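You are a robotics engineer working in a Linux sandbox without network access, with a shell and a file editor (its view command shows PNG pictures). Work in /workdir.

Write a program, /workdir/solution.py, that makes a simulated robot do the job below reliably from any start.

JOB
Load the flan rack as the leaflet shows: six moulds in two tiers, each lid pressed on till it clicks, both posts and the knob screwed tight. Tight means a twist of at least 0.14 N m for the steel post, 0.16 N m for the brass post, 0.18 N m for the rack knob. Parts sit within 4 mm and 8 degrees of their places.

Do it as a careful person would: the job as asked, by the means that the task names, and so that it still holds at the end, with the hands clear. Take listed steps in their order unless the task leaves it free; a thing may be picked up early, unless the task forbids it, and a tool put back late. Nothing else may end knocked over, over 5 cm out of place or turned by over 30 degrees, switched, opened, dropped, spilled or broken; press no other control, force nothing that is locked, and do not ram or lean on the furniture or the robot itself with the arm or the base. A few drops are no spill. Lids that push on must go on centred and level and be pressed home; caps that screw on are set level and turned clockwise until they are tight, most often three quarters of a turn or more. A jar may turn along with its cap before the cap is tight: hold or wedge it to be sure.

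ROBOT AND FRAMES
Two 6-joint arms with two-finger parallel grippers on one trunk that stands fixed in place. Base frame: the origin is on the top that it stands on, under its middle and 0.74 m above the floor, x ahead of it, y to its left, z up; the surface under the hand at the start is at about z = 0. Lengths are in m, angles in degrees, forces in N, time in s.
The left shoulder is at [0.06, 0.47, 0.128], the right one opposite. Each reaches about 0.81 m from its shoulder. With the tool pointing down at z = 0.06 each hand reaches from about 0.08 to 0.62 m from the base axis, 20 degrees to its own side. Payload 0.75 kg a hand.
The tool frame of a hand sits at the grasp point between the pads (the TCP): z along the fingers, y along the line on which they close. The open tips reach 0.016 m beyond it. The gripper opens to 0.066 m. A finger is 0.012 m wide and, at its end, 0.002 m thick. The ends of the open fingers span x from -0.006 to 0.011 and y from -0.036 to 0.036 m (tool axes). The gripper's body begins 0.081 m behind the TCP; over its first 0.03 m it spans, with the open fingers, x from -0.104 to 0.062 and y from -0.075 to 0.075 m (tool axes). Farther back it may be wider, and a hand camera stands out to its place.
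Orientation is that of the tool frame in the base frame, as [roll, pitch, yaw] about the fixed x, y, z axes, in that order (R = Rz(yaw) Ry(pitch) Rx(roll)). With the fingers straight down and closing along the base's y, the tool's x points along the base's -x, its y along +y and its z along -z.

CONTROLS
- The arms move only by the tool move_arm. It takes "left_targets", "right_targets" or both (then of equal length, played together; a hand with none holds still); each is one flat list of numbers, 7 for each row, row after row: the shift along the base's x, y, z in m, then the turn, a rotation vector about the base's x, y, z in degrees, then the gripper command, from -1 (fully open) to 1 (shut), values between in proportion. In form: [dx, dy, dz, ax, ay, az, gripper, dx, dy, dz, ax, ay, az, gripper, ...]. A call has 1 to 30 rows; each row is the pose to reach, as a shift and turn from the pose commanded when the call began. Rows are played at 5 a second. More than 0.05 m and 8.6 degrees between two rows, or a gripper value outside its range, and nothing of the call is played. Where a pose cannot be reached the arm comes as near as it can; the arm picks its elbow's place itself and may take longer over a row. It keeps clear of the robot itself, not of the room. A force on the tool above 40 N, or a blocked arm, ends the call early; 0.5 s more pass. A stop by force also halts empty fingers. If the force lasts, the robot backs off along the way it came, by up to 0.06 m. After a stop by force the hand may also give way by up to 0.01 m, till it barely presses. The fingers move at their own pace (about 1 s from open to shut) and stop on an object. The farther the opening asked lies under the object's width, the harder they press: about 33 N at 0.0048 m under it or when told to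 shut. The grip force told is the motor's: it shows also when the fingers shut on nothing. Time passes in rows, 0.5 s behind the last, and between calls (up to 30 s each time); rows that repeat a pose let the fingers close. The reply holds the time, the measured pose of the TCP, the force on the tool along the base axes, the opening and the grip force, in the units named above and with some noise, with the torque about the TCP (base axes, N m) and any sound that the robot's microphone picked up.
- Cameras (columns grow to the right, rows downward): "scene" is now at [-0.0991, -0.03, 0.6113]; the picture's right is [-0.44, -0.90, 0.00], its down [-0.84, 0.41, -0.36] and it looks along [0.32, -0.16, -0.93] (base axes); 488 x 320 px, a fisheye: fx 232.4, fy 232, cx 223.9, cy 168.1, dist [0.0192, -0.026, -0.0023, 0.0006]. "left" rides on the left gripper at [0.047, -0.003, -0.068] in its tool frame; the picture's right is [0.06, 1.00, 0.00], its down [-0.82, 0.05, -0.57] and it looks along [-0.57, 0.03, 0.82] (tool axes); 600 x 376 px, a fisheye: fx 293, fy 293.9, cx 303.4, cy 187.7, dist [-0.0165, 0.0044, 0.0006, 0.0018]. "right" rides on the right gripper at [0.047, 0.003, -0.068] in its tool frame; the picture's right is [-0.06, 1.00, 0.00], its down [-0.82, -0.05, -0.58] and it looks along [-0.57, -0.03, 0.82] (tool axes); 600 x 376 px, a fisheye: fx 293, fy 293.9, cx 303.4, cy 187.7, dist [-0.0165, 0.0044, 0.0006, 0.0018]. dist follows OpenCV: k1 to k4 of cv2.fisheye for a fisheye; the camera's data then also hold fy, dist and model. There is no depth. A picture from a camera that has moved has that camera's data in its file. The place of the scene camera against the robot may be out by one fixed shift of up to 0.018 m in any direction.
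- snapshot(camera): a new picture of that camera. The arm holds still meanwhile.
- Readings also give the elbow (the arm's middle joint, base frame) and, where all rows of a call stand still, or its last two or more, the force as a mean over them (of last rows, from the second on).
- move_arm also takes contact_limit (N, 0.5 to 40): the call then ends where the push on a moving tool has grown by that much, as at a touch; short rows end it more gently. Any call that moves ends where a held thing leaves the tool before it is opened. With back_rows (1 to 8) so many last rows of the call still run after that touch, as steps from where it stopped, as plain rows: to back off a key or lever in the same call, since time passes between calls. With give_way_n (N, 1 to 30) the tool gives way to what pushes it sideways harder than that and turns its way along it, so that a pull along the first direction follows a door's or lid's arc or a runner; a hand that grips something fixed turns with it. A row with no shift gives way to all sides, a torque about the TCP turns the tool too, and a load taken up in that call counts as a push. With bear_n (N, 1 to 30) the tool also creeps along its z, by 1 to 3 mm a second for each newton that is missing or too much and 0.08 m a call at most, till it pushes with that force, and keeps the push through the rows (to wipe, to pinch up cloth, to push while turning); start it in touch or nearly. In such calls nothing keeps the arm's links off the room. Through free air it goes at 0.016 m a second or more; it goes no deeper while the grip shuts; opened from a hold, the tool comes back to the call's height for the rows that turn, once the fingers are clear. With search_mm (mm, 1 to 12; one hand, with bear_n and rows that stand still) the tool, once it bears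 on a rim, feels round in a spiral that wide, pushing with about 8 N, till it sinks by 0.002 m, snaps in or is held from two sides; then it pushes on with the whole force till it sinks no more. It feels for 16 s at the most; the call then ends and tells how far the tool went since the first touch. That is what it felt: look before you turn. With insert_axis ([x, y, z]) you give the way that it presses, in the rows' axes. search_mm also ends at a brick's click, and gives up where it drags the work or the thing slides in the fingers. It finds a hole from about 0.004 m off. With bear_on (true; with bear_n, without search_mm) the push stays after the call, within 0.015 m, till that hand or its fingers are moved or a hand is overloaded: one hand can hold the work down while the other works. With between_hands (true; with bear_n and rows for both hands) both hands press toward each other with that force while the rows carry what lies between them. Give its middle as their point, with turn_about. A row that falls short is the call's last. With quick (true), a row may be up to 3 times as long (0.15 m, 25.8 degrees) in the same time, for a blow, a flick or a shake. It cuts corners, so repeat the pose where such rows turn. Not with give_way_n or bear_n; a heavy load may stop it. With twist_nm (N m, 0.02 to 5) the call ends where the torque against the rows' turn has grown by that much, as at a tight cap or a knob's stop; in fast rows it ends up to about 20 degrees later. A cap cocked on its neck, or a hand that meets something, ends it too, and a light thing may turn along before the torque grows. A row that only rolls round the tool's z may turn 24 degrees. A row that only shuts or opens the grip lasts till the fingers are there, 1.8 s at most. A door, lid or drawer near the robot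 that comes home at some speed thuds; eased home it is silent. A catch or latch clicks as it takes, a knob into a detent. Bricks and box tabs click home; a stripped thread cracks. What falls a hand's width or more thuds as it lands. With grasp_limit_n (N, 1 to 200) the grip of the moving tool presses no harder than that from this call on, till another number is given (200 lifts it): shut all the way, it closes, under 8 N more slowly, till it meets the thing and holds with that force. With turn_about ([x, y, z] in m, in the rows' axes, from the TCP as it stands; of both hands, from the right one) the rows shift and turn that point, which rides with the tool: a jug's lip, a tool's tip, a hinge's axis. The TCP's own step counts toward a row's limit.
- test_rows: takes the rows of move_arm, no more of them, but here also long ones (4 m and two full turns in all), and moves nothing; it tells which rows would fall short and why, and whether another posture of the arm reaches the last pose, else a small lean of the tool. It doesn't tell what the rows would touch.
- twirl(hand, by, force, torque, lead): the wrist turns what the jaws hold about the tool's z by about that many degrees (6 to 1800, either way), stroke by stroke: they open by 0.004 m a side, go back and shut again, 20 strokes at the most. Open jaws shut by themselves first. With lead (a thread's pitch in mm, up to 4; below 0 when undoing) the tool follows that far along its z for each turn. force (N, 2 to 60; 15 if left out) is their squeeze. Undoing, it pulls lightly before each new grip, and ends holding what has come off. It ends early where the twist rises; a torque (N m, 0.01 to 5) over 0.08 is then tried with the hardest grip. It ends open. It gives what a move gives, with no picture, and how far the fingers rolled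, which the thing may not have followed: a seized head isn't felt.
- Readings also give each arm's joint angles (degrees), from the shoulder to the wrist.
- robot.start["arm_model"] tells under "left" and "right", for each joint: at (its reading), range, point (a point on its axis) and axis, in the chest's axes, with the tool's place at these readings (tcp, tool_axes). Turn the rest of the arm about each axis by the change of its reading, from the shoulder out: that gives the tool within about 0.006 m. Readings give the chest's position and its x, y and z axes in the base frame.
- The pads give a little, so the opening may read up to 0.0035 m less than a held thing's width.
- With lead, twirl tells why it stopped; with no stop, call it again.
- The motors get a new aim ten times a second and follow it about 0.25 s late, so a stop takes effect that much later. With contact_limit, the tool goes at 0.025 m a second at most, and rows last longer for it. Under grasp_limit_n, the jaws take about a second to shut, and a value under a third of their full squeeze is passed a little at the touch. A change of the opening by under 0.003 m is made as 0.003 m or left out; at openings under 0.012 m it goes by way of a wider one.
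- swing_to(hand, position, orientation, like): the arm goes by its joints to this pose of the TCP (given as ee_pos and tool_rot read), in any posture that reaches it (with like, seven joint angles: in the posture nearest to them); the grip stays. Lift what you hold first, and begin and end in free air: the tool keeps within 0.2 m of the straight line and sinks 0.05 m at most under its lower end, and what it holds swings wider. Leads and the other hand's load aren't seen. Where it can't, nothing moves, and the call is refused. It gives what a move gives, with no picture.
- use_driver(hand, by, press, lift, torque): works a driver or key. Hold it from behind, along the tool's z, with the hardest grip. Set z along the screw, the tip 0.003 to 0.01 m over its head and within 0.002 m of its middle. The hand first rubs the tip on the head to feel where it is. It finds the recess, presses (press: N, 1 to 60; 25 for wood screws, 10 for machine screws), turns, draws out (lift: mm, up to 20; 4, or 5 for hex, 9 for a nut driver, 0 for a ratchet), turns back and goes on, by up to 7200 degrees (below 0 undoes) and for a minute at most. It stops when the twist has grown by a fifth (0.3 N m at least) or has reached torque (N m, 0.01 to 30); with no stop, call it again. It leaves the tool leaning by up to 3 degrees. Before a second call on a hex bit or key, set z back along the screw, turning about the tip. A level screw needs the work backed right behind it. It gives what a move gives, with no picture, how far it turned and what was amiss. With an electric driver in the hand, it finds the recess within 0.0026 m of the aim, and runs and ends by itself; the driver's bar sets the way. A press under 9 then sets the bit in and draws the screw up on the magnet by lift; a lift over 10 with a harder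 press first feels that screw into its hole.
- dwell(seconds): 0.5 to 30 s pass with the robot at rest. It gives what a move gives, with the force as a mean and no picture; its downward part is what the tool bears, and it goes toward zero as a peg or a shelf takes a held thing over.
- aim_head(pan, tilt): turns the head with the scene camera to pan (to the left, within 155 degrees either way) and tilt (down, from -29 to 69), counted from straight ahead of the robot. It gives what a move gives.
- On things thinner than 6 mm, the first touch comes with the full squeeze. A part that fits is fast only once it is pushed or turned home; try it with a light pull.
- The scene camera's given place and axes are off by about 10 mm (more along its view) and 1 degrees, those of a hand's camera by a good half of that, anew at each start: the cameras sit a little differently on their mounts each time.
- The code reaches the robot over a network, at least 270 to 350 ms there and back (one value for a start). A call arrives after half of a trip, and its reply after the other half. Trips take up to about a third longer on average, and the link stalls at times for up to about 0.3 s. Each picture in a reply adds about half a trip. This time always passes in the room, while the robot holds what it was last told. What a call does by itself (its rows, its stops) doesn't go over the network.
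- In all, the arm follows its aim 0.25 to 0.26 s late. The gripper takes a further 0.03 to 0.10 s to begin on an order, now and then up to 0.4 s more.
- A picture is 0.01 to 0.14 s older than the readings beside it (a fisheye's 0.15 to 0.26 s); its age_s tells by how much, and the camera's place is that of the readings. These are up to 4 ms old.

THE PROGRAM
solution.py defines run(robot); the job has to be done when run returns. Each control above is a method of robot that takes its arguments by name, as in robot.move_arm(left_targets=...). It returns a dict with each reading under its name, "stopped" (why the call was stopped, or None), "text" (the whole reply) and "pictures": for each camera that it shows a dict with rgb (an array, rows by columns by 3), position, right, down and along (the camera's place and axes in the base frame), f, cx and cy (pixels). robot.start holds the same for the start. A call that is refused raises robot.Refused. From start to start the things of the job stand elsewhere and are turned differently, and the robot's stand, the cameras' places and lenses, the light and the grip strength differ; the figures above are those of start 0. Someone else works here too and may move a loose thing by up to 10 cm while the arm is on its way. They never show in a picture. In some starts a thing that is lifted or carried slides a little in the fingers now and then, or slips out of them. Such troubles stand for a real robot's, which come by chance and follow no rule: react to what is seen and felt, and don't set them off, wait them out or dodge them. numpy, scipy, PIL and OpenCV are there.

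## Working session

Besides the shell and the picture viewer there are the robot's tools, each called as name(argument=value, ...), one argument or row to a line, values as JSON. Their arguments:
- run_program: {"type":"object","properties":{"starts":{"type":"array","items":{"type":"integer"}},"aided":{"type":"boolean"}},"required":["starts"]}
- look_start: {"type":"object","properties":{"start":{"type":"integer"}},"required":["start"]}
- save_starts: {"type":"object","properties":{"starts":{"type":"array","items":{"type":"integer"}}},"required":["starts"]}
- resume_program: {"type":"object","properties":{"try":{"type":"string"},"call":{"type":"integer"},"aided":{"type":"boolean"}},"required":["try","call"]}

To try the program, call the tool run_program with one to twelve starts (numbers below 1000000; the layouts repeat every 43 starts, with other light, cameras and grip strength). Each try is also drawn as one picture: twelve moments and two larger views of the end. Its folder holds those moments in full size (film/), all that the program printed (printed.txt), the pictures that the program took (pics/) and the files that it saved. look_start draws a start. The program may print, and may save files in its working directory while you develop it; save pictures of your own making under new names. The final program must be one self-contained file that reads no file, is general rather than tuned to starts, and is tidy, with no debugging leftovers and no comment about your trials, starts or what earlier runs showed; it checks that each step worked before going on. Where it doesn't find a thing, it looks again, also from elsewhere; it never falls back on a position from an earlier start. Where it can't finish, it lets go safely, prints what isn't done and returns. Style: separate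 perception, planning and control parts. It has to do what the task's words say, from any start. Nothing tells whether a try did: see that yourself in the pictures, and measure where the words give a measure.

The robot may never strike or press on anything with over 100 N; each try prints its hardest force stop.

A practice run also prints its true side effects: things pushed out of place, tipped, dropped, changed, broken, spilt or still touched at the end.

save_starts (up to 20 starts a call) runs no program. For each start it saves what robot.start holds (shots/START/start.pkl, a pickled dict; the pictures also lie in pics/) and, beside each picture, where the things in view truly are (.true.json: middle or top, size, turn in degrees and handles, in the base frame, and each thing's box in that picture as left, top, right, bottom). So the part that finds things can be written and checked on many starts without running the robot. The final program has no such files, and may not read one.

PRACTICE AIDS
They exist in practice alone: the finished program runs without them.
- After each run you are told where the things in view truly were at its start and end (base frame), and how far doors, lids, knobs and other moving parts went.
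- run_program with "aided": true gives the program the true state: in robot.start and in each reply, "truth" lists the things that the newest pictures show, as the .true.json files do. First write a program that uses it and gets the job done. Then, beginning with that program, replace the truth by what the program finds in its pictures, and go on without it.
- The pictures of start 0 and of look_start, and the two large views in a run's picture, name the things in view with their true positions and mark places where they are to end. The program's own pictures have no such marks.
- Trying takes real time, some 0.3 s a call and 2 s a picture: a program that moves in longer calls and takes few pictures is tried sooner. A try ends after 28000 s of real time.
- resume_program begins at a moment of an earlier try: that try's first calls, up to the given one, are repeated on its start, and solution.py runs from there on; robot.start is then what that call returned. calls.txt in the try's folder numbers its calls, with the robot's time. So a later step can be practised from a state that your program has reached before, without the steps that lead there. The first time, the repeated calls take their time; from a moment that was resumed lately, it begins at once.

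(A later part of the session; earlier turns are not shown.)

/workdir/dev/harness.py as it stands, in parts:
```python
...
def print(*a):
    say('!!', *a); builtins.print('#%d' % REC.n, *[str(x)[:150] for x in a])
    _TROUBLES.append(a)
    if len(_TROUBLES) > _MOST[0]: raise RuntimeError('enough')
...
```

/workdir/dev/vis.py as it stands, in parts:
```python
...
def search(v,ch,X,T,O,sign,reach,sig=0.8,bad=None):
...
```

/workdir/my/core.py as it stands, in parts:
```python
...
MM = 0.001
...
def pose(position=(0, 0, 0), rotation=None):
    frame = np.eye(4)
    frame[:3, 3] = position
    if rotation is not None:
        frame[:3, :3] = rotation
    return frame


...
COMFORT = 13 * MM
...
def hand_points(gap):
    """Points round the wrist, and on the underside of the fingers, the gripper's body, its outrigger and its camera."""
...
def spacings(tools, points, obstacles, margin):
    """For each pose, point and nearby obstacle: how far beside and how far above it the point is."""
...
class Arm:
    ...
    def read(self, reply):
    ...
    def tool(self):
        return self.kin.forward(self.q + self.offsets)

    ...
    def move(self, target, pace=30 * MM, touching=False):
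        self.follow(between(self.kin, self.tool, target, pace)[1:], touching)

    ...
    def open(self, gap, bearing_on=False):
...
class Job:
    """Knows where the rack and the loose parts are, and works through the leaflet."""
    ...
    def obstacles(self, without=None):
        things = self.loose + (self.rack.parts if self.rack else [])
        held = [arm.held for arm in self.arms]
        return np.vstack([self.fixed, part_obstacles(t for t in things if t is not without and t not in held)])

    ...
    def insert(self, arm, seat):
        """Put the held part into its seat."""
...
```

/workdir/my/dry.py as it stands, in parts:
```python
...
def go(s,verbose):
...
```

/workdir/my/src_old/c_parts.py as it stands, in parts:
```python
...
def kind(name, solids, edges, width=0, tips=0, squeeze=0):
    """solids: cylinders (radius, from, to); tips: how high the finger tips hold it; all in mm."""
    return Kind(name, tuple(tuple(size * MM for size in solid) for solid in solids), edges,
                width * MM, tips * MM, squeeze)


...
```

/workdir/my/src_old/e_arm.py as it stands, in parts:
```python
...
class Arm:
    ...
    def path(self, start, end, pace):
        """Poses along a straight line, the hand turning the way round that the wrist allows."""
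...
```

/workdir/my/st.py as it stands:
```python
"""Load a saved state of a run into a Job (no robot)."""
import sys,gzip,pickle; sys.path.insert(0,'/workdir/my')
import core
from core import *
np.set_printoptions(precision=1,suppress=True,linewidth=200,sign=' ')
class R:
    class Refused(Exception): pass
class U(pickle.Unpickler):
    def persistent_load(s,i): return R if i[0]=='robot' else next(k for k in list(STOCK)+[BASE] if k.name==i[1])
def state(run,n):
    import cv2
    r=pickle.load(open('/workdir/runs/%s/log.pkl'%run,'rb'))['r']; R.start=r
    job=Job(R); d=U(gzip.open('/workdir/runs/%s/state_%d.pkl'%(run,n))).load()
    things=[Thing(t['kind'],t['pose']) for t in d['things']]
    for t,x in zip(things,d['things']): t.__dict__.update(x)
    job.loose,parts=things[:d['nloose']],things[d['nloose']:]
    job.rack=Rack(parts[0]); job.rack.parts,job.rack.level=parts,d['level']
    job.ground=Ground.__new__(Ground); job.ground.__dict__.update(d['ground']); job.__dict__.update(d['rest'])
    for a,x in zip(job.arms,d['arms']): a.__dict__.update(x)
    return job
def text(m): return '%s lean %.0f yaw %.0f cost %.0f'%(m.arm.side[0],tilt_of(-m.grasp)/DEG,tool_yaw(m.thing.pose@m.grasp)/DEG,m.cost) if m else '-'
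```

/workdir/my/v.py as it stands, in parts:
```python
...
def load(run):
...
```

```bash
cd /workdir; cat dev/harness.py dev/drop2.py my/build.sh
```

```text
# ---- dev harness ----
import pickle, traceback, os, time, re, builtins
LOGF = TRACE = None
def _load(run):
    out = []
    with open('/workdir/runs/%s/log.pkl' % run, 'rb') as f:
        while True:
            try: x = pickle.load(f)
            except Exception: break
            out.append(x)
    files = sorted((f for f in os.listdir('/workdir/runs/%s/pics' % run) if f.endswith('.png') and not f.startswith('000')), key=lambda f: int(f.split('_')[0]))
    shots = [p for x in out if x['kind'] == 'call' for p in ((x.get('r') or {}).get('pictures') or {}).values() if 'path' not in p]
    for p, f in zip(shots[::-1], files[::-1]): p['path'] = '/workdir/runs/%s/pics/%s' % (run, f)
    return out
def _unpack(r):
    if not r.get('pictures'): return r
    return dict(r, pictures={k: p if 'rgb' in p else dict(p, rgb=cv2.imread(p['path'])[..., ::-1]) for k, p in r['pictures'].items()})
def note(kind, **kw):
    if kind == 'call' and kw.get('r') and kw['r'].get('pictures'):
        kw['r'] = dict(kw['r'], pictures={k: {a: b for a, b in p.items() if a != 'rgb'} for k, p in kw['r']['pictures'].items()})
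    if LOGF: pickle.dump(dict(kind=kind, **kw), LOGF); LOGF.flush()
def say(*a):
    if TRACE:
        builtins.print('#%d' % REC.n, *['%.2f' % x if isinstance(x, (float, np.floating)) else x for x in a], file=TRACE, flush=True)
def print(*a):
    say('!!', *a); builtins.print('#%d' % REC.n, *[str(x)[:150] for x in a])
    _TROUBLES.append(a)
    if len(_TROUBLES) > _MOST[0]: raise RuntimeError('enough')
_TROUBLES, _MOST = [], [9]
_PLAIN = re.compile(r"^(t|(left|right)_[a-z_ ]+|chest \w+|head pan, tilt|(left|right) joints allow.*?):")
class Recorder:
    def __init__(s, robot, past=(), start=None):
        s.robot, s.past, s.n, s.truth, s.t = robot, list(past), 0, [], 0
        s.start = start or robot.start
        s.Refused = getattr(robot, 'Refused', Exception)
        note('start', r=s.start, n=0)
    def __getattr__(s, name):
        def call(**kw):
            s.n += 1
            if s.past:
                l = s.past.pop(0)
                assert l['name'] == name, ('replay differs', s.n, l['name'], name)
                if l.get('refused'):
                    note('call', name=name, kw=kw, refused=l['refused'], n=s.n); raise s.Refused(l['refused'])
                r = _unpack(l['r'])
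            else:
                try: r = getattr(s.robot, name)(**kw)
                except s.Refused as e:
                    note('call', name=name, kw=kw, refused=str(e), n=s.n); say('   REFUSED', name, str(e)[:300]); raise
            ex = [l for l in r['text'].split('\n') if l.strip() and not _PLAIN.match(l) and 'stops so far' not in l] if name != 'snapshot' else []
            if ex: say('     >', name, ' | '.join(ex)[:400])
            note('call', name=name, kw=kw, r=r, n=s.n); s.last = r; s.t = r.get('t', s.t)
            if r.get('truth'): s.truth = r['truth']
            return r
        return call
_fit_edges, _LASTFIT = fit_edges, [None]
def fit_edges(picture, model, guess, sigma, reaches, covered=None):
    f = _fit_edges(picture, model, guess, sigma, reaches, covered); _LASTFIT[0] = (model, covered, f); return f
def _traced(name, guess_of):
    inner = globals()[name]
    def outer(picture, *a, **kw):
        f = inner(picture, *a, **kw); model, covered, _ = _LASTFIT[0]
        P = np.vstack([apply(f.pose, e.points) for e in model(apply(inverse(f.pose), picture.pose[:3, 3]))])
        if covered: P = P[~covered(P)]
        label, guess = guess_of(*a, **kw); d = step_between(guess, f.pose)
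        note('fit', n=REC.n, name=name + ' ' + label, fit=tuple(f), guess=guess, cam=picture.pose.copy(), shot=getattr(picture, 'shot', None), pixels=picture.project(P).astype(np.float32), hand=(picture.camera, picture.joints, picture.gap), tool=getattr(picture, 'tool', None), blockers=[x for x in list(a) + list(kw.values()) if isinstance(x, list)], parts=[(t.kind.name, t.pose.copy()) for t in JOB[0].rack.parts])
        say('    ', name, label, 'shot', getattr(picture, 'shot', None), 'sup', f.support, f.matches, 'd', d[:3] / MM, d[3:] / DEG)
        return f
    globals()[name] = outer
_traced('sight', lambda kind, guess, *a, **k: (kind.name, guess))
_traced('search_fallen', lambda kind, place, *a: (kind.name, upright(place)))
_traced('sight_held', lambda kind, tool, hold: (kind.name, tool @ hold))
_traced('sight_rack', lambda rack, *a, **k: ('rack', rack.base.pose))
def _after(cls, name, fn, before=None):
    inner = getattr(cls, name)
    def outer(self, *a, **kw):
        if before: before(self, *a, **kw)
        r = inner(self, *a, **kw)
        if fn: fn(self, r, *a, **kw)
        return r
    setattr(cls, name, outer)
_TRUE = {'mould': 'flan mould', 'lid': 'mould lid', 'shelf': 'rack shelf', 'cover': 'rack cover', 'steel post': 'steel post', 'base': 'flan rack base'}
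def _true(thing):
    T = [t for t in REC.truth if t['name'] == _TRUE.get(thing.kind.name)]
    return min(T, key=lambda t: np.linalg.norm(np.r_[t['centre'][:2], t['foot_top_z'][0]] - thing.position), default=None)
def _true_text(job, thing):
    t, b = _true(thing), _true(job.rack.base)
    if not t: return ''
    s = 'true %s z %.1f tilt %s yaw %s' % (np.array(t['centre'][:2]) / MM, t['foot_top_z'][0] / MM, t['tilt'], t['yaw'])
    if b and job.rack.bears(thing):
        d = np.array(t['centre'][:2]) - b['centre'][:2]
        s += ' r %.1f ang %.1f dyaw %.1f base %s %s' % (np.hypot(*d) / MM, wrap(np.arctan2(d[1], d[0]) - (b['yaw'] + 30) * DEG, 120 * DEG) / DEG, wrap((t['yaw'] - b['yaw']) * DEG, thing.kind.period or 7) / DEG, np.array(b['centre'][:2]) / MM, b['yaw'])
    return s
def _move_text(m): return '%s %s at %s lean %.0f yaw %.0f cost %.0f' % (m.arm.side, m.thing.kind.name, m.thing.position / MM, tilt_of(-m.grasp) / DEG, tool_yaw(m.thing.pose @ m.grasp) / DEG, m.cost)
JOB = []
_after(Job, 'work', None, JOB.append)
_after(Arm, 'look', lambda s, p: (setattr(p, 'shot', REC.n), setattr(p, 'tool', s.tool)))
def _settled(s, r, target, point=TIP, way=UP, **k):
    d = apply(s.tool, point) - apply(target, point)
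    say('     settle n', REC.n - s.__dict__.pop('_n0'), (d - way * d[2])[:2] / MM, 'z', d[2] / MM, 'tilt', step_between(target, s.tool)[3:5] / DEG, 'elbow %.0f' % (s.q[2] / DEG))
    s._dip = (target, way)
def _dipped(s, r, point, rise, short):
    target, way = s._dip; d = apply(s.tool, point) - apply(target, point)
    say('     dip', rise / MM, (d - way * d[2])[:2] / MM, 'z', d[2] / MM, 'n', REC.n - s.__dict__.pop('_n1'), 'bias', s.bias[1] / DEG)
_after(Arm, 'settle', _settled, lambda s, *a, **k: setattr(s, '_n0', REC.n))
_after(Arm, 'dip', _dipped, lambda s, *a, **k: setattr(s, '_n1', REC.n))
_after(Arm, 'shut', lambda s, r, *a: say('     shut gap', s.gap / MM, 'N', s.squeeze))
_after(Arm, 'roll', lambda s, r, angle: say('       roll %.0f twist' % (angle / DEG), s.twist, 'F', np.array(REC.last[s.side + '_contact_force'])))
_after(Arm, 'press', lambda s, r, force: say('     press', force, 'moved', rot(-s.kin.azimuth(s.tool[:3, 3]) * UP) @ (apply(s.tool, TIP) - s.__dict__.pop('_p0')) / MM, 'lean %.0f' % (tilt_of(-s.tool) / DEG), _rel(s, LID)), lambda s, force: setattr(s, '_p0', apply(s.tool, TIP)))
class _P(pickle.Pickler):
    def persistent_id(s, o): return ('kind', o.name) if isinstance(o, Kind) else ('robot', 0) if isinstance(o, Recorder) else None
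class _U(pickle.Unpickler):
    def persistent_load(s, i): return REC if i[0] == 'robot' else next(k for k in list(STOCK) + [BASE] if k.name == i[1])
def _plain(job):
    things = job.loose + (job.rack.parts if job.rack else [])
    return dict(things=[t.__dict__ for t in things], nloose=len(job.loose), level=job.rack.level, ground=job.ground.__dict__, slack=job.slack and job.slack.side,
                rest={k: v for k, v in job.__dict__.items() if k not in ('arms', 'rack', 'ground', 'slack', 'loose', 'missed')},
                arms=[{k: v for k, v in a.__dict__.items() if k not in ('kin', 'held', 'robot')} for a in job.arms])
def _restore(job, d):
    things = [Thing(t['kind'], t['pose']) for t in d['things']]
    for t, x in zip(things, d['things']): t.__dict__.update(x)
    job.loose, parts = things[:d['nloose']], things[d['nloose']:]
    job.rack = Rack(parts[0]); job.rack.parts, job.rack.level = parts, d['level']
    job.ground = Ground.__new__(Ground); job.ground.__dict__.update(d['ground']); job.__dict__.update(d['rest'])
    for a, x in zip(job.arms, d['arms']): a.__dict__.update(x)
    job.slack = next((a for a in job.arms if a.side == d['slack']), None)
def _step(s):
    say('=== t %.0f cpu %.0f' % (REC.t, time.process_time()), s.undone()[0], len(s.undone()))
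    if s.rack:
        import gzip
        with gzip.open('state_%d.pkl' % REC.n, 'wb') as f: _P(f).dump(_plain(s))
_after(Job, 'step', None, _step)
_after(Job, 'preview', lambda s, r, move, seat: say('  preview seat shift', step_between(seat, s.rack.seat(move.thing.kind))[:3] / MM))
_after(Job, 'sink', lambda s, r, arm, kind, tool: say('  lowered', step_between(tool, arm.tool)[:3] / MM, arm.sounds, _rel(arm, kind)))
_after(Job, 'on_stud', lambda s, r, arm, seat: say('  on stud', r, (inverse(s.rack.base.pose @ seat) @ arm.tool @ arm.hold)[:3, 3] / MM, _true_text(s, Thing(arm.held.kind, arm.tool @ arm.hold))))
_after(Arm, 'swivel', lambda s, r, p, a: say('  swivel', a / DEG, 'foot moved', (apply(s.tool, p) - s.__dict__.pop('_f0')) / MM), lambda s, p, a: setattr(s, '_f0', apply(s.tool, p)))
_after(Job, 'press_home', lambda s, r, arm: say('  pressed', _rel(arm, LID)))
_after(Arm, 'wind', lambda s, r, *a, **k: say('   wound', np.array(r) * 100, 'idle', np.mean(s.idle_twists)))
def _rel(arm, kind):
    if kind is not LID: return str()
    p = apply(arm.tool, TIP); near = lambda name: min([t for t in REC.truth if t['name'] == name], key=lambda t: np.hypot(*(np.array(t['centre']) - p)[:2]) + abs(t['foot_top_z'][1] - p[2]), default=None)
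    a, b = near('mould lid'), near('flan mould')
    return 'lid-mould %s z %.0f tilt %s/%s' % ((np.array(a['centre']) - b['centre'])[:2] / MM, (a['foot_top_z'][0] - b['foot_top_z'][0]) / MM, a['tilt'], b['tilt']) if a and b else str()
_after(Job, 'choose', lambda s, r, kind, target: say('  choose', _move_text(r[0]), 'spot', None if r[1] is None else r[1][:2, 3] / MM, 'seat', target[:3, 3] / MM))
_after(Job, 'take', lambda s, r, m: say('  took', _move_text(m), _true_text(s, m.thing)))
_after(Job, 'release', None, lambda s, arm, thing: say('  release: foot', (arm.tool @ arm.hold)[:3, 3] / MM, 'tilt %.1f' % (tilt_of(arm.tool @ arm.hold) / DEG), 'q', arm.q / DEG, _true_text(s, thing)))
_after(Job, 'lay_down', lambda s, r, arm: say('  laid down', [(t['name'], t['tilt']) for t in REC.truth if t['tilt'] > 5]))
_plan_laying = plan_laying
def plan_laying(arm, *a):
    r = _plan_laying(arm, *a); say('  laying', 'home' if r is arm.held.home else 'ELSEWHERE', r[:3, 3] / MM, 'tilt %.0f' % (tilt_of(r) / DEG)); return r
_after(Job, 'refind', lambda s, r, arm, thing, w: tilt_of(thing.pose) > DEG and say('  refound', thing.extent[0] / MM, 'axis', thing.pose[:3, 2] * 100, 'q', arm.q / DEG, _true_text(s, thing)))
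_search_lying_post = search_lying_post
def search_lying_post(pictures, kind, grid, *a):
    f = _search_lying_post(pictures, kind, grid, *a); t = _true(Thing(kind, f.pose))
    say('     lying', kind.name, 'pics', len(pictures), 'sup', f.support, 'mid', apply(f.pose, kind.height / 2 * UP) / MM, 'axis', f.pose[:3, 2] * 100, t and (np.array(t['centre']) / MM, t['tilt'], t['yaw']))
    return f
_after(Job, 'inspect', lambda s, r, move, seat: say('  placed', _true_text(s, move.thing)))
_after(Job, 'regrip', lambda s, r, arm, thing, h, sq: say('   regrip h', r / MM, 'N', sq, _true_text(s, thing), '| plate', _true_text(s, [p for p in s.rack.parts if p.kind.period][-1])))
_after(Job, 'note_stock', lambda s, r, p: (say('  stock', '; '.join('%s %s' % (t.kind.name, (t.position / MM).round()) for t in s.loose), 'base', s.rack.base.position / MM, yaw_of(s.rack.base.pose) / DEG, 'offsets', *[a.offsets / DEG for a in s.arms]), note('stock', n=REC.n, ground=s.ground.__dict__, loose=[(t.kind.name, t.pose) for t in s.loose])))
np.set_printoptions(precision=1, suppress=True, linewidth=200, sign=' ')
_job = run
def run(robot):
    global REC, LOGF, TRACE
    cv2.setNumThreads(1)
    LOGF, TRACE = open('log.pkl', 'wb'), open('trace.txt', 'w')
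    start = None
    if RESUME:
        start = pickle.load(open('/workdir/runs/%s/log.pkl' % RESUME[0], 'rb'))['r']
    REC = Recorder(robot, (), start)
    if RESUME:
        import gzip
        REC.n = RESUME[1]; init = Job.__init__
        def resumed(job, robot):
            init(job, robot); _restore(job, _U(gzip.open('/workdir/runs/%s/state_%d.pkl' % RESUME)).load())
        Job.__init__ = resumed
    try: _job(REC)
    except Exception: say(traceback.format_exc()); builtins.print(traceback.format_exc()[-600:])
    finally:
        say('end t %.0f cpu %.0f' % (REC.t, time.process_time())); LOGF.close(); TRACE.close()

_MOST[0] = 24
LEAFLET[:] = TIER + [STEEL, SHELF, BRASS, COVER]
_DROPS = {STEEL: 2, SHELF: 1, BRASS: 2, COVER: 1}
_ARMED, _DROPPED = [], []
_rng = []
def _arm_drop(job, r, move):
    if not _rng: _rng.append(np.random.default_rng(int(abs(job.rack.base.position[0]) * 1e6)))
    if _DROPS.get(move.thing.kind) and not job.out_of_order(move.thing): _ARMED[:] = [move.thing]
_after(Job, 'take', _arm_drop)
_send = Arm.send
def _dropping(s, steps, aim, **options):
    if not (_ARMED and s.held is _ARMED[0] and len(steps) > 7):
        return _send(s, steps, aim, **options)
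    thing = _ARMED.pop(); _DROPS[thing.kind] -= 1
    k = int(len(steps) * _rng[0].uniform(0.2, 0.7))
    rows = np.array([[*step[:3], *step[3:] / DEG, s.grip] for step in steps])[:k + 3]
    rows[k:, 6] = 1 - 2 * (s.gap + 9 * MM) / FULL_GAP
    s.read(s.robot.move_arm(**{s.side + '_targets': rows.ravel().tolist()})); s.guess_aim()
    at = nudged(s.kin.forward(s.aim), np.zeros(6))[:3, 3]
    say('DROP', thing.kind.name, 'row', k, 'of', len(steps), 'hand', at / MM, 'from base %.0f' % (flat_distance(at, JOB[0].rack.base.position) / MM), s.sounds[-1:])
    _DROPPED[:] = [thing.kind]
    raise Trouble('test drop')
Arm.send = _dropping
_SEEN = {}
def _remember(s, p):
    for t in REC.truth: _SEEN[t['name']] = (REC.n, t)
_after(Arm, 'look', _remember)
def _landed(job, r, pictures):
    if _DROPPED:
        kind = _DROPPED.pop(); n, t = _SEEN.get(_TRUE.get(kind.name, kind.name), (0, None)); b = _SEEN['flan rack base'][1]
        say('LANDED', kind.name, 'seen', n, t and (np.array(t['centre']) / MM, 'tilt', t['tilt'], 'from base %.0f' % (flat_distance(t['centre'], b['centre']) / MM)), 'base', np.array(b['centre']) / MM, b['yaw'],
            'believed', [x.position / MM for x in job.loose if x.kind is kind])
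_after(Job, 'note_stock', _landed)
def _quick(job):
    arm, thing = job.slack, job.rack.parts[-1]
    job.start_thread(arm, thing); job.slack = None; job.release(arm, thing)
# usage: build.sh [RUN CALL | final]
cd /workdir; cat src/[a-g]_*.py > my/core.py
if [ "$1" = final ]; then cp my/core.py solution.py
else ( cat my/core.py; if [ -n "$1" ]; then echo "RESUME = ('$1', $2)"; else echo "RESUME = None"; fi; cat dev/harness.py ) > solution.py; fi
python -c "import ast;ast.parse(open('solution.py').read())"
```

```bash
cd /workdir; cat my/dry.py; cat my/ly.py; cat my/sub.py; cat my/stock_test.py
```

```text
"""Dry run of planning and control against an ideal robot; perception returns its guess."""
import sys,time,pickle; sys.path.insert(0,'/workdir/my')
import core
from core import *
np.set_printoptions(precision=0,suppress=True,linewidth=200)
S=pickle.load(open('/workdir/my/stock.pkl','rb'))
KINDS={k.name:k for k in STOCK}
core.sight=lambda p,k,g,*a,**kw: Fit(g,1,99,None)
core.sight_held=lambda p,k,t,h: Fit(t@h,1,99,None)
core.sight_rack=lambda p,r,*a,**kw: Fit(r.base.pose,1,99,None)
core.likeliest_place=lambda *a: None; core.search_fallen=lambda *a: Fit(None,0,0,None)
core.locate=lambda p,e,g,*a: Fit(g,1,99,None)
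Arm.wind=lambda s,*a,**k: 1
Arm.grips=lambda s,k: s.grip>.99
Arm.look=lambda s: None
T=[0]
def send(s,steps,aim,**o):
    T[0]+=len(steps)*.2+.9
    last=np.zeros(6)
    for st in steps:
        d=step_between(nudged(np.eye(4),last),nudged(np.eye(4),st)); last=st
        if np.linalg.norm(d[:3])>.05 or (np.linalg.norm(d[3:])>8.6*DEG and np.linalg.norm(d[:3])>1e-9): print('ROW',d[:3]/MM,d[3:]/DEG)
    assert len(steps)<=30
    s.aim=aim; lag=s.lag(); s.q=s.q+np.sign(lag)*np.maximum(abs(lag)-s.FRICTION,0)
    s.gap=max(FULL_GAP*(1-s.grip)/2,W[0]); s.squeeze=30; s.twist=.5 if s.aim[5]*s.kin.spin>0 and len(s.idle_twists)%15==0 else 0
    pass
Arm.send=send
Arm.clicked=lambda s: True
Job.sink=lambda s,arm,kind,tool: arm.move(raised(tool,kind.rest),5*MM)
W=[0]
class R:
    class Refused(Exception): pass
def go(s,verbose):
    R.start=pickle.load(open('/workdir/shots/%d/start.pkl'%s,'rb')); job=Job(R); T[0]=0
    b,g,L=S[s]; job.rack=Rack(Thing(BASE,b)); job.ground=Ground.__new__(Ground); job.ground.__dict__=g
    job.loose=[Thing(KINDS[n],p.copy()) for n,p in L]; job.fixed=ground_obstacles(job.ground)
    for a in job.arms:
        a.aim_known=True; a.move(park_pose(a.kin))
    ch=job.choose; log=[]
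    def choose(k,t):
        m,sp=ch(k,t); W[0]=k.width
        log.append('%s%s%s%.0f/%.0f'%(k.name[:2],m.arm.side[0].upper(),'*' if sp is not None else '',tilt_of(-m.grasp)/DEG,m.cost)); return m,sp
    job.choose=choose; t0=time.process_time()
    try:
        while job.undone(): job.step()
    except Trouble as e:
        log.append('TROUBLE %s'%e)
        if verbose: raise
    print(s,'cpu %.0f t %.0f'%(time.process_time()-t0,T[0]),' '.join(log),flush=True)
if __name__=='__main__':
    for s in (map(int,sys.argv[1:]) if sys.argv[1:] else S): go(s,len(sys.argv)==2)
"""Surveys with a lying steel post."""
import sys,os,gzip,pickle; sys.path.insert(0,'/workdir/my')
import v
from st import *
CASES=[('019_start10',151),('019_start10',248),('019_start11',232),('020_start11',226),('020_start12',153),('029_start46',312),('034_start46',459),('034_start46',608),
       ('035_start47',289),('035_start47',389),('035_start47',508),('035_start58',302),('035_start58',404),('035_start58',519),('035_start58',597),('035_start62',310),('035_start62',358),('022_start4',481),('017_start1',162),('017_start1',336),('017_start1',897),('034_start46',530)]
_logs={}
def log(run):
    if run not in _logs: _logs.clear(); _logs[run]=v.load(run)
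    return _logs[run]
def shot(job,run,n):
    L,C=log(run); r=C[n]['r']; side=list(r['pictures'])[0]; arm=next(a for a in job.arms if a.side==side)
    arm.read(next(C[k]['r'] for k in range(n,0,-1) if k in C and side+'_joint angles' in (C[k].get('r') or {})))
    return arm.pin(Picture(v.data_of(C,n),side,arm.q,arm.gap))
def truth(run,n):
    L,C=log(run)
    for k in range(n,0,-1):
        for t in ((C.get(k) or {}).get('r') or {}).get('truth') or []:
            if t['name']=='steel post': return t
def survey(run,n):
    L,C=log(run)
    s=min(int(f[6:-4]) for f in os.listdir('/workdir/runs/'+run) if f.startswith('state_') and int(f[6:-4])>=n)
    job=state(run,s); ns=[k for k in sorted(C) if k<=n and C[k]['name']=='snapshot'][-18:]
    return job,[shot(job,run,k) for k in ns],truth(run,n)
def ortho(pictures,grid,z,sign=-1):
    total,weight=np.zeros((2,)+grid.shape,np.float32)
    for p in pictures:
        val,seen=grid.view(p,'yellow',z); eye=p.pose[:3,3]
        w=seen*(1+(grid.distances(eye)/(eye[2]-z))**2)**-2
        total+=w*val; weight+=w
    return total/(weight+1e-6),weight
if __name__=='__main__':
    ims=[]
    for run,n in CASES:
        try: job,P,t=survey(run,n)
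        except Exception as e: print(run,n,repr(e)); continue
        print(run,n,t['centre'],t['tilt'],t['yaw'])
        if t['tilt']<30: continue
        c=np.array(t['centre']); g=Grid(c-.1,c+.1)
        hide_things(P,job.rack.parts)
        o,w=ortho(P,g,.013)
        im=cv2.resize((np.clip((o+.1)/.8,0,1)*255).astype(np.uint8),None,fx=2.5,fy=2.5,interpolation=cv2.INTER_CUBIC)[::-1,::-1].copy()
        cv2.putText(im,'%s %d'%(run[:3]+run[9:],n),(4,16),0,.5,255,1); ims.append(im)
    v.sheet(ims,6)
def sub(path,a,b,n=0):
    path=path if path.startswith('/') else '/workdir/'+path
    s=open(path).read(); assert s.count(a)>=1, (path,a); open(path,'w').write(s.replace(a,b) if n==0 else s.replace(a,b,n))
def cut(path,a,b,new):
    path=path if path.startswith('/') else '/workdir/'+path
    s=open(path).read(); i=s.index(a); open(path,'w').write(s[:i]+new+s[s.index(b,i):])
from ly import *
import time
def first(run):
    L,C=log(run); n=min(int(f[6:-4]) for f in os.listdir('/workdir/runs/'+run) if f.startswith('state_'))
    job=state(run,n); ns=[k for k in sorted(C) if C[k]['name']=='snapshot'][:18]
    return job,[shot(job,run,k) for k in ns],truth(run,n)
_l,_s=core.likeness,core.search_lying_post; NOTE=[]
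def lk(P,look,grid,*a):
    r=_l(P,look,grid,*a); NOTE.append((look,r)); return r
def sl(P,kind,*a):
    r=_s(P,kind,*a); NOTE.append((kind,r.support)); return r
core.likeness,core.search_lying_post=lk,sl
def test(label,job,P,t):
    NOTE.clear(); t0=time.process_time()
    g,found=take_stock(P,job.rack.parts,job.shoulders,[]); out='%s tilt %3d n %d |'%(label,t['tilt'],len(found))
    for x in found:
        if x.kind in POSTS:
            sc=[r[TABLE.distances(x.position)<.004].max() for look,r in NOTE if look is LOOKS[x.kind]]
            out+=' %s %.2f'%(x.kind.name[:5],sc[0])
            if x.kind is STEEL: out+=' err %s tilt %.0f'%((apply(x.pose,46*MM*UP)-t['centre'])/MM,tilt_of(x.pose)/DEG)
    print(out,['%s %.2f'%(k.name[:5],s) for k,s in NOTE if k in POSTS],'%.0fs'%(time.process_time()-t0),flush=True)
if __name__=='__main__':
    if sys.argv[1]=='a':
        for run,n in CASES: test('%s %d'%(run[:3]+run[9:],n),*survey(run,n))
    else:
        seen=set()
        for run in sorted(os.listdir('/workdir/runs'),reverse=True):
            if int(run[:3])<17 or not any(f in('state_65.pkl','state_53.pkl') for f in os.listdir('/workdir/runs/'+run)) or run[9:] in seen: continue
            seen.add(run[9:])
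            try: test(run,*first(run))
            except Exception as e: print(run,repr(e))
```

```bash
cd /workdir; sh my/build.sh; cat > my/dry_clear.py <<'E'
from dry import *
import dry
_take=Job.take; OUT=[]
def clear(tool,kind,obs):
    obs=obs[obs[:,4]==1]
    b,a,w=spacings(tool[None],hand_points(kind.opening),obs,COMFORT)
    return np.maximum(b,a).min(initial=1)/MM
_put=Job.put_on
def take(job,move):
    OUT.append((move.thing.kind.name[:3]+'T',clear(move.thing.pose@move.grasp,move.thing.kind,job.obstacles(move.thing)))); _take(job,move)
Job.take=take
_lu=Job.line_up
def lu(job,arm,seat):
    t=_lu(job,arm,seat); OUT.append((arm.held.kind.name[:3]+'P',clear(t,arm.held.kind,job.obstacles()))); return t
Job.line_up=lu
import io,contextlib
for s in map(int,sys.argv[1:]):
    OUT.clear()
    with contextlib.redirect_stdout(io.StringIO()) as f: dry.go(s,False)
    d={}
    for k,c in OUT: d[k]=min(d.get(k,99),c)
    print(s,' '.join('%s %.1f'%x for x in d.items() if x[1]<9),'TROUBLE' in f.getvalue(),flush=True)
E
cd my; (python dry_clear.py 0 1 2 3 4 5 6 7 8 9 > c1.txt 2>&1 &) ; timeout 560 python dry_clear.py 10 11 12 13 14 15 16 17 18 19 > c2.txt 2>&1; cat c1.txt c2.txt
```

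```text
Traceback (most recent call last):
  File "/workdir/my/dry_clear.py", line 19, in <module>
    with contextlib.redirect_stdout(io.StringIO()) as f: dry.go(s,False)
                                                         ~~~~~~^^^^^^^^^
  File "/workdir/my/dry.py", line 35, in go
    b,g,L=S[s]; job.rack=Rack(Thing(BASE,b)); job.ground=Ground.__new__(Ground); job.ground.__dict__=g
          ~^^^
KeyError: 10
```

```bash
cd /workdir/my; sleep 200; cat c1.txt; python -c "
import pickle; print(list(pickle.load(open('stock.pkl','rb'))))"; grep -l stock.pkl *.py
```

```text
0 lidP 4.1 steP 8.9 False
Traceback (most recent call last):
  File "/workdir/my/dry_clear.py", line 19, in <module>
    with contextlib.redirect_stdout(io.StringIO()) as f: dry.go(s,False)
                                                         ~~~~~~^^^^^^^^^
  File "/workdir/my/dry.py", line 35, in go
    b,g,L=S[s]; job.rack=Rack(Thing(BASE,b)); job.ground=Ground.__new__(Ground); job.ground.__dict__=g
          ~^^^
KeyError: 1
[0, 2, 3, 4, 5, 7, 9, 11, 12, 14, 16, 18]
dry.py
stock.py
stock2.py
```

```bash
cd /workdir/my; (python dry_clear.py 2 3 4 5 7 > c1.txt 2>&1 &) ; timeout 570 python dry_clear.py 9 11 12 14 16 18 > c2.txt 2>&1; cat c1.txt c2.txt
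```

```text
2 lidP 4.2 steP 8.9 False
3 mouP 8.5 lidP 2.6 steP 8.9 False
4 lidP 2.7 False
5 lidP 2.7 steP 8.9 False
7 lidP 4.2 steP 8.9 False
9 lidP 4.1 steP 8.9 False
11 lidP 4.3 steP 8.9 False
12 lidP 4.3 steP 8.9 False
14 lidP 4.3 steP 8.9 False
16 lidP 2.7 steP 8.9 False
18 lidP 4.2 steP 8.9 False
```

```bash
cd /workdir; cat my/t.sh; for r in runs/036_*; do echo $r; grep -n "does not sit" $r/trace.txt | head; done; grep -l "does not sit in its place" runs/0[23]*/trace.txt
```

```text
# t.sh RUN FROM TO : trace between two calls, rolls folded
awk -v a=$2 -v b=$3 '{n=substr($1,2)+0} n>=a&&n<=b' /workdir/runs/$1/trace.txt | awk '/ roll /{printf "%s%s/%s ", (r?"":"      "), $3,$5; r=1; next} {if(r)print ""; r=0; print}' | sed 's/  */ /g; s/\[ /[/g' | cut -c1-${4:-200}
runs/036_start100
runs/036_start104
runs/036_start90
427:#873 !! Trouble: the shelf does not sit in its place.
475:#984 !! Trouble: the shelf does not sit in its place.
runs/036_start95
runs/036_start90/trace.txt
```

```bash
cd /workdir; sh my/t.sh 036_start90 800 1100 | grep -v "settle\| dip\|sight_rack\|stock" | head -90
```

```text
#811 LANDED shelf seen 811 (array([381., 126., 13.]), 'tilt', 0, 'from base 255') base [322. -122. 13.] -99.00 believed [array([388., 132., 6.])]
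#811 === t 1626 cpu 133 put on a shelf 3
#811 choose left shelf at [388. 132. 6.] lean 28 yaw -72 cost 91 spot None seat [331. -120.8 81.7]
#814 preview seat shift [0. -0. 0.]
#816 sight shelf shot 816 sup 0.83 369 d [2.5 -4.5 0.5] [-0. 0. -0.]
#818 sight shelf shot 818 sup 0.72 224 d [-0.7 -0.3 -0.1] [-0. 0.1 -0. ]
#822 shut gap 20.90 N 31.60
#823 took left shelf at [383.8 127.2 6.4] lean 24 yaw -62 cost 91 true [379. 128.] z 23.0 tilt 0 yaw -92.0
#825 sight_held shelf shot 825 sup 0.57 155 d [-0.7 1.3 -0.5] [-0. -0.3 0.2]
#831 lowered [0.8 -0.9 1.3] [] 
#831 release: foot [328.1 -123.5 83.3] tilt 0.4 q [66.7 49.7 37.8 -1.2 68.3 1.3] true [323. -123.] z 82.0 tilt 0 yaw -90.0 r 1.4 ang 24.0 dyaw 9.0 base [322. -122.] -99.0
#836 sight shelf shot 836 sup 0.76 317 d [1.1 0. 1.3] [-0.1 0.1 6.5]
#842 shut gap 20.80 N 32.30
#848 lowered [1.3 -1.8 1.6] [] 
#848 release: foot [328.5 -124.6 83.7] tilt 0.8 q [66.9 48. 41.2 -1.8 65.4 2. ] true [322. -123.] z 81.0 tilt 0 yaw -90.0 r 1.0 ang -21.0 dyaw 9.0 base [322. -122.] -99.0
#853 sight shelf shot 853 sup 0.78 316 d [0.8 -0.5 1.4] [-0.1 0. 7.7]
#864 shut gap 20.80 N 31.80
#868 lowered [0.3 -0.1 2.6] [] 
#868 release: foot [327.4 -122.7 84.7] tilt 0.4 q [66.9 48.2 40.7 -1.8 66.8 2. ] true [321. -122.] z 82.0 tilt 0 yaw -96.0 r 1.0 ang 9.0 dyaw 3.0 base [322. -122.] -99.0
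#873 sight shelf shot 873 sup 0.84 347 d [-0.3 1.7 1.3] [-0.1 0. 7.7]
#873 !! Trouble: the shelf does not sit in its place.
#914 === t 1838 cpu 149 put on a shelf 3
#914 choose left shelf at [326.8 -120.8 83.3] lean 28 yaw -79 cost 93 spot [384.5 127.5] seat [327.1 -122.5 82. ]
#917 sight shelf shot 917 sup 0.76 328 d [4. -10.2 0. ] [-0.2 0.2 0. ]
#919 sight shelf shot 919 sup 0.66 198 d [-0. 0.3 -0.1] [-0.2 0.1 0.1]
#923 shut gap 21.40 N 31.40
#924 took left shelf at [326.7 -120.7 83.3] lean 28 yaw -79 cost 92 true [321. -121.] z 107.0 tilt 0 yaw -90.0 r 1.4 ang -36.0 dyaw 9.0 base [322. -122.] -99.0
#924 laying home [384.5 127.5 6.5] tilt 0
#926 sight_held shelf shot 926 sup 0.60 176 d [-0.3 0.7 -0.6] [-0.3 0.3 -0.3]
#928 release: foot [384. 126.5 6.6] tilt 0.4 q [39.6 19.6 107.6 31.2 36.2 -65.7] true [381. 126.] z 6.0 tilt 0 yaw -93.0
#931 laid down []
#931 === t 1882 cpu 152 put on a shelf 3
#931 choose right shelf at [384.5 127.5 6.5] lean 28 yaw 58 cost 95 spot None seat [327.1 -122.5 82. ]
#934 preview seat shift [0. 0. 0.]
#936 sight shelf shot 936 sup 0.83 382 d [-4.3 0.6 0. ] [0.1 -0. -1.1]
#938 sight shelf shot 938 sup 0.74 270 d [-0.5 -0.1 -0.1] [0.1 -0. 0. ]
#942 shut gap 20.60 N 31.50
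#943 took right shelf at [387.7 127.9 6.4] lean 28 yaw 57 cost 99 true [381. 125.] z 20.0 tilt 1 yaw -93.0
#945 sight_held shelf shot 945 sup 0.70 204 d [0.1 0.2 -0.9] [0.4 -0.2 -0.1]
#951 lowered [0.1 1.2 1.4] [] 
#951 release: foot [330.8 -118.5 82.8] tilt 0.5 q [52.5 3.7 114.4 -0.2 36.4 0.1] true [322. -121.] z 76.0 tilt 3 yaw -104.0 r 1.0 ang 39.0 dyaw -5.0 base [322. -122.] -99.0
#956 sight shelf shot 956 sup 0.83 359 d [0.7 -0.4 1.5] [-0.1 -0. -7.2]
#961 shut gap 20.20 N 32.40
#965 lowered [-0.3 -0.4 1.3] [] 
#965 release: foot [330.3 -120.1 82.7] tilt 0.5 q [52.2 3.5 115.1 0.4 35.7 -0.8] true [323. -121.] z 81.0 tilt 1 yaw -102.0 r 1.4 ang -6.0 dyaw -3.0 base [322. -122.] -99.0
#970 sight shelf shot 970 sup 0.85 371 d [0.5 0.2 1.2] [-0.2 0. -4.4]
#975 shut gap 20.60 N 32.10
#979 lowered [-1.1 0.3 1. ] [] 
#979 release: foot [329.5 -119.4 82.4] tilt 0.4 q [52.6 3.3 115.1 -0.3 35.6 0.6] true [322. -121.] z 82.0 tilt 0 yaw -104.0 r 1.0 ang 39.0 dyaw -5.0 base [322. -122.] -99.0
#984 sight shelf shot 984 sup 0.83 355 d [1. 0.2 1.5] [-0.2 -0. -7.3]
#984 !! Trouble: the shelf does not sit in its place.
#1026 === t 2072 cpu 168 put on a shelf 3
#1026 choose left shelf at [331.5 -119.5 82.9] lean 28 yaw -84 cost 95 spot [388.2 128. ] seat [330.6 -119.7 81.4]
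#1029 sight shelf shot 1029 sup 0.78 329 d [4.3 -7.5 0.2] [-0.2 0.1 0.7]
#1031 sight shelf shot 1031 sup 0.69 215 d [-0.1 0.3 0.1] [-0.1 0.1 0. ]
#1039 shut gap 20.20 N 32.50
#1040 took left shelf at [327.8 -120.7 83.1] lean 28 yaw -83 cost 109 true [322. -121.] z 105.0 tilt 1 yaw -106.0 r 1.0 ang 39.0 dyaw -7.0 base [322. -122.] -99.0
#1040 laying home [388.2 128. 6.5] tilt 0
#1042 sight_held shelf shot 1042 sup 0.66 190 d [-0.3 0.7 -2.5] [0.4 -0.4 -2.2]
#1044 release: foot [388.7 126.7 6.7] tilt 0.4 q [41.1 18.3 109.8 27.5 30.3 -51.9] true [386. 126.] z 6.0 tilt 0 yaw -95.0
#1047 laid down []
#1047 === t 2122 cpu 171 put on a shelf 3
#1047 choose left shelf at [388.2 128. 6.5] lean 28 yaw 37 cost 101 spot None seat [330.6 -119.7 81.4]
#1049 preview seat shift [-0. 0. 0.]
#1051 sight shelf shot 1051 sup 0.24 105 d [9.2 2. 2.9] [0.1 -0.5 -4.4]
#1051 search_fallen shelf shot 1051 sup 0.83 376 d [0.7 -1.8 -0.3] [-0.2 0.2 55.9]
#1053 sight shelf shot 1053 sup 0.70 223 d [0. 0. 0.2] [-0.3 0.1 0. ]
#1057 shut gap 21.50 N 32.20
#1058 took left shelf at [388.9 126.2 6.4] lean 28 yaw 36 cost 101 true [385. 128.] z 21.0 tilt 1 yaw -95.0
#1060 sight_held shelf shot 1060 sup 0.64 185 d [-0.2 0.2 -1.5] [0.3 0.6 2. ]
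#1072 lowered [-0.2 -0.2 1.2] [] 
#1072 release: foot [327.1 -122.7 83.2] tilt 0.6 q [63. 45.9 46.2 11.9 62. -27.3] true [322. -123.] z 82.0 tilt 0 yaw 143.0 r 1.0 ang -21.0 dyaw 2.0 base [322. -122.] -99.0
#1077 sight shelf shot 1077 sup 0.83 354 d [0.4 -0.2 1.1] [-0. -0. -0.1]
#1077 placed true [322. -123.] z 82.0 tilt 0 yaw 143.0 r 1.0 ang -21.0 dyaw 2.0 base [322. -122.] -99.0
#1077 === t 2191 cpu 186 put on a brass post 2
#1077 choose right brass post at [312. -364. 6.] lean 0 yaw 20 cost 0 spot None seat [327.3 -122.3 96. ]
#1080 preview seat shift [-0. 0. 0.]
#1082 sight brass post shot 1082 sup 0.74 80 d [2. 3.1 -4.2] [-0.8 -0.3 0. ]
#1084 sight brass post shot 1084 sup 0.67 74 d [0.3 0.2 -0.2] [-0.9 -0.2 -0. ]
#1088 shut gap 18.00 N 31.80
#1089 took right brass post at [313.3 -363.7 1.7] lean 0 yaw 20 cost 0 
#1090 DROP brass post row 4 of 15 hand [316.8 -224.6 170.8] from base 104 []
#1090 !! Trouble: test drop.
```

```bash
cd /workdir; cat > my/plates.py <<'E'
import re,glob,sys
for f in sorted(glob.glob('/workdir/runs/0[23]*/trace.txt')+glob.glob('/workdir/runs/04*/trace.txt')):
    if f.split('/')[3]<sys.argv[1]: continue
    L=open(f).read().split('\n'); cur=None
    for l in L:
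        m=re.search(r'took (\w+) (shelf|cover) at .*lean (\d+)',l)
        if m: cur=[f.split('/')[3],l.split()[0],m[1],m[2],'lean',m[3]]; rel=False; continue
        if not cur: continue
        if 'sight_held' in l: cur.append('held %s'%re.findall(r'-?\d+\.\d*',l)[-1])
        if 'release:' in l:
            rel=True; m=re.search(r'dyaw (\S+)',l); cur.append('(true %s)'%(m and m[1]))
        if rel and re.search(r'sight (shelf|cover)',l): cur.append('seen %s'%re.findall(r'-?\d+\.\d*',l)[-1])
        if 'placed' in l or '!!' in l or '===' in l:
            if any('seen' in c for c in cur): print(*cur)
            cur=None
E
python my/plates.py 026
```

```text
029_start44 #409 left shelf lean 16 held -0.3 (true 2.0) seen -0.2
029_start44 #943 right cover lean 0 held -1. (true 8.0) seen 0.7
029_start45 #409 left shelf lean 8 held -0.2 (true 3.0) seen 0.
029_start45 #814 right cover lean 0 held -0.4 (true 7.0) seen -0.5
029_start52 #477 left shelf lean 20 held 8. (true 2.0) seen -0.3
029_start52 #893 right cover lean 0 held 1.4 (true 8.0) seen -0.5
029_start55 #510 right shelf lean 0 held -0.2 (true 2.0) seen -0.7
029_start55 #1028 right cover lean 0 held 0.2 (true 8.0) seen 0.6
034_start46 #808 left shelf lean 20 held -0.4 (true 1.0) seen -0.1
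034_start46 #1221 right cover lean 0 held -0.5 (true 5.0) seen -1.1
036_start104 #630 left shelf lean 8 held -1.9 (true 1.0) seen -0.5
036_start90 #823 left shelf lean 24 held 0.2 (true 9.0) seen 6.5 (true 9.0) seen 7.7 (true 3.0) seen 7.7
036_start90 #943 right shelf lean 28 held -0.1 (true -5.0) seen -7.2 (true -3.0) seen -4.4 (true -5.0) seen -7.3
036_start90 #1058 left shelf lean 28 held 2. (true 2.0) seen -0.1
```

```bash
cd /workdir; cat > my/plates2.py <<'E'
import re,glob,sys; sys.path.insert(0,'/workdir/my')
import v
for f in sorted(glob.glob('/workdir/runs/0[123]*/trace.txt')+glob.glob('/workdir/runs/04*/trace.txt')):
    run=f.split('/')[3]
    if run<sys.argv[1]: continue
    L=open(f).read().split('\n'); cur=None; C=None
    for l in L:
        m=re.search(r'took (\w+) (shelf|cover) at .*lean (\d+) yaw (\S+)',l)
        if m:
            try:
                if C is None: C=v.load(run)[1]
                n=int(l.split()[0][1:])
                y=[t['yaw'] for k in range(n-12,n-3) for t in (C.get(k,{}).get('r') or {}).get('truth') or [] if t['name']=='rack '+m[2]][-1]
            except Exception as e: cur=None; continue
            cur=[run,l.split()[0],m[1],m[2],'lean',m[3],'rel %4.0f mod15 %2.0f'%((float(m[4])-y)%360,(float(m[4])-y)%15)]; rel=False; continue
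        if not cur: continue
        if 'sight_held' in l: cur.append('held %s'%re.findall(r'-?\d+\.\d*',l)[-1])
        if 'release:' in l: rel=True
        if rel and re.search(r'sight (shelf|cover)',l): cur.append('seen %s'%re.findall(r'-?\d+\.\d*',l)[-1])
        if 'placed' in l or '!!' in l or '===' in l:
            if any('held' in c for c in cur): print(*cur)
            cur=None
E
timeout 550 python my/plates2.py 017
```

```text
017_start1 #473 left shelf lean 16 rel   51 mod15  6 held -0.6
017_start1 #908 right cover lean 0 rel   91 mod15  1 held -0.5
017_start2 #401 left shelf lean 8 rel   80 mod15  5 held 0.2
017_start2 #864 right cover lean 0 rel  100 mod15 10 held 0.9
017_start3 #412 left shelf lean 0 rel   61 mod15  1 held -6.8
017_start3 #432 right shelf lean 0 rel  260 mod15  5 held 0.3
017_start3 #856 right cover lean 0 rel  100 mod15 10 held -0.6
017_start4 #412 left shelf lean 24 rel   31 mod15  1 held 6.4
017_start6 #448 left shelf lean 0 rel   61 mod15  1 held -7.
017_start6 #469 right shelf lean 0 rel  229 mod15  4 held -0.2
017_start6 #1062 right cover lean 0 rel   76 mod15  1 held 12.4
017_start8 #409 left shelf lean 12 rel  109 mod15  4 held -0.7
020_start11 #404 left shelf lean 12 rel  101 mod15 11 held 0.1 held -0.3 seen -12.5 seen -0.
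020_start12 #315 left shelf lean 20 rel   70 mod15 10 held 2.1 seen 0.2
020_start12 #655 right cover lean 0 rel   91 mod15  1 held -1.2 seen -0.1
021_start10 #462 left shelf lean 12 rel   61 mod15  1 held -6.9 seen 0.2
021_start10 #851 right cover lean 0 rel  101 mod15 11 held -0.6 seen 0.1
021_start13 #465 left shelf lean 16 rel   41 mod15 11 held -0.3
021_start13 #545 left shelf lean 16 rel  121 mod15  1 held 7.3 seen -0.1
021_start13 #937 right cover lean 0 rel  100 mod15 10 held -0.4 seen -1.1
021_start14 #524 left shelf lean 0 rel   70 mod15 10 held 2.6
021_start14 #728 right shelf lean 0 rel  199 mod15  4 held -1.6 seen -0.1
021_start14 #1203 right cover lean 0 rel   98 mod15  8 held -3.3 seen 0.4
021_start4 #499 left shelf lean 28 rel   21 mod15  6 held -0.2 seen -0.6
021_start4 #949 right cover lean 0 rel   78 mod15  3 held -7.4 seen -0.
021_start8 #417 left shelf lean 12 rel  109 mod15  4 held -1. seen -0.2
021_start8 #893 right cover lean 0 rel   89 mod15 14 held 0.2 seen 0.3
021_start9 #437 left shelf lean 20 rel   31 mod15  1 held 8. seen -0.1
021_start9 #810 right cover lean 0 rel   89 mod15 14 held 0.4 seen -0.2
022_start10 #448 left shelf lean 12 rel   61 mod15  1 held -7.6 seen -0.1
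022_start10 #821 right cover lean 0 rel  101 mod15 11 held -0.4 seen -0.9
022_start15 #428 left shelf lean 8 rel   30 mod15  0 held 8. seen -0.2
022_start15 #822 right cover lean 0 rel  180 mod15  0 held 0.3 held -0. seen 0.
022_start17 #413 left shelf lean 16 rel   41 mod15 11 held -0. seen -0.5
022_start17 #848 right cover lean 0 rel   89 mod15 14 held 1.3 held -1. seen 0.4
022_start19 #499 left shelf lean 16 rel   31 mod15  1 held 0.3 seen 7.8 seen 0.2
022_start19 #854 right cover lean 0 rel   98 mod15  8 held 0.9 held -0.3 seen -0.4
022_start4 #493 left shelf lean 28 rel  131 mod15 11 held 3.8 seen 0.3
022_start4 #929 right cover lean 0 rel   91 mod15  1 held -1. seen 0.2
025_start43 #464 left shelf lean 12 rel  100 mod15 10 held -0.1 seen -0.4
025_start43 #864 right cover lean 0 rel   99 mod15  9 held 0.9 seen 0.2
025_start48 #421 left shelf lean 8 rel   30 mod15  0 held 0.4 seen 0.3
025_start48 #764 right cover lean 0 rel   90 mod15  0 held 2.6 held 0.1 seen -0.5
025_start50 #453 left shelf lean 8 rel   80 mod15  5 held 0.3 seen 0.3
025_start50 #825 right cover lean 0 rel   88 mod15 13 held 0.4 seen 0.4
025_start54 #405 left shelf lean 12 rel  101 mod15 11 held -0.3 seen -0.5
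025_start54 #833 right cover lean 0 rel  110 mod15  5 held -1.6 seen 0.
025_start59 #426 left shelf lean 12 rel   20 mod15  5 held -2.5 seen 0.2
025_start59 #828 right cover lean 0 rel  191 mod15 11 held -0.3 seen -1.6
025_start61 #400 left shelf lean 8 rel   20 mod15  5 held -2. seen -0.1
025_start61 #749 right cover lean 0 rel  111 mod15  6 held -2.1 seen -0.7
029_start44 #409 left shelf lean 16 rel   51 mod15  6 held -0.3 seen -0.2
029_start44 #943 right cover lean 0 rel   90 mod15  0 held -1. seen 0.7
029_start45 #409 left shelf lean 8 rel   80 mod15  5 held -0.2 seen 0.
029_start45 #814 right cover lean 0 rel   91 mod15  1 held -0.4 seen -0.5
029_start52 #477 left shelf lean 20 rel   30 mod15  0 held 8. seen -0.3
029_start52 #893 right cover lean 0 rel   89 mod15 14 held 1.4 seen -0.5
029_start55 #510 right shelf lean 0 rel  231 mod15  6 held -0.2 seen -0.7
029_start55 #1028 right cover lean 0 rel   90 mod15  0 held 0.2 seen 0.6
034_start46 #808 left shelf lean 20 rel   51 mod15  6 held -0.4 seen -0.1
034_start46 #1221 right cover lean 0 rel  101 mod15 11 held -0.5 seen -1.1
036_start104 #630 left shelf lean 8 rel   20 mod15  5 held -1.9 seen -0.5
036_start90 #823 left shelf lean 24 rel   31 mod15  1 held 0.2 seen 6.5 seen 7.7 seen 7.7
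036_start90 #924 left shelf lean 28 rel   10 mod15 10 held -0.3
036_start90 #943 right shelf lean 28 rel  150 mod15  0 held -0.1 seen -7.2 seen -4.4 seen -7.3
036_start90 #1040 left shelf lean 28 rel   21 mod15  6 held -2.2
036_start90 #1058 left shelf lean 28 rel  131 mod15 11 held 2. seen -0.1
```

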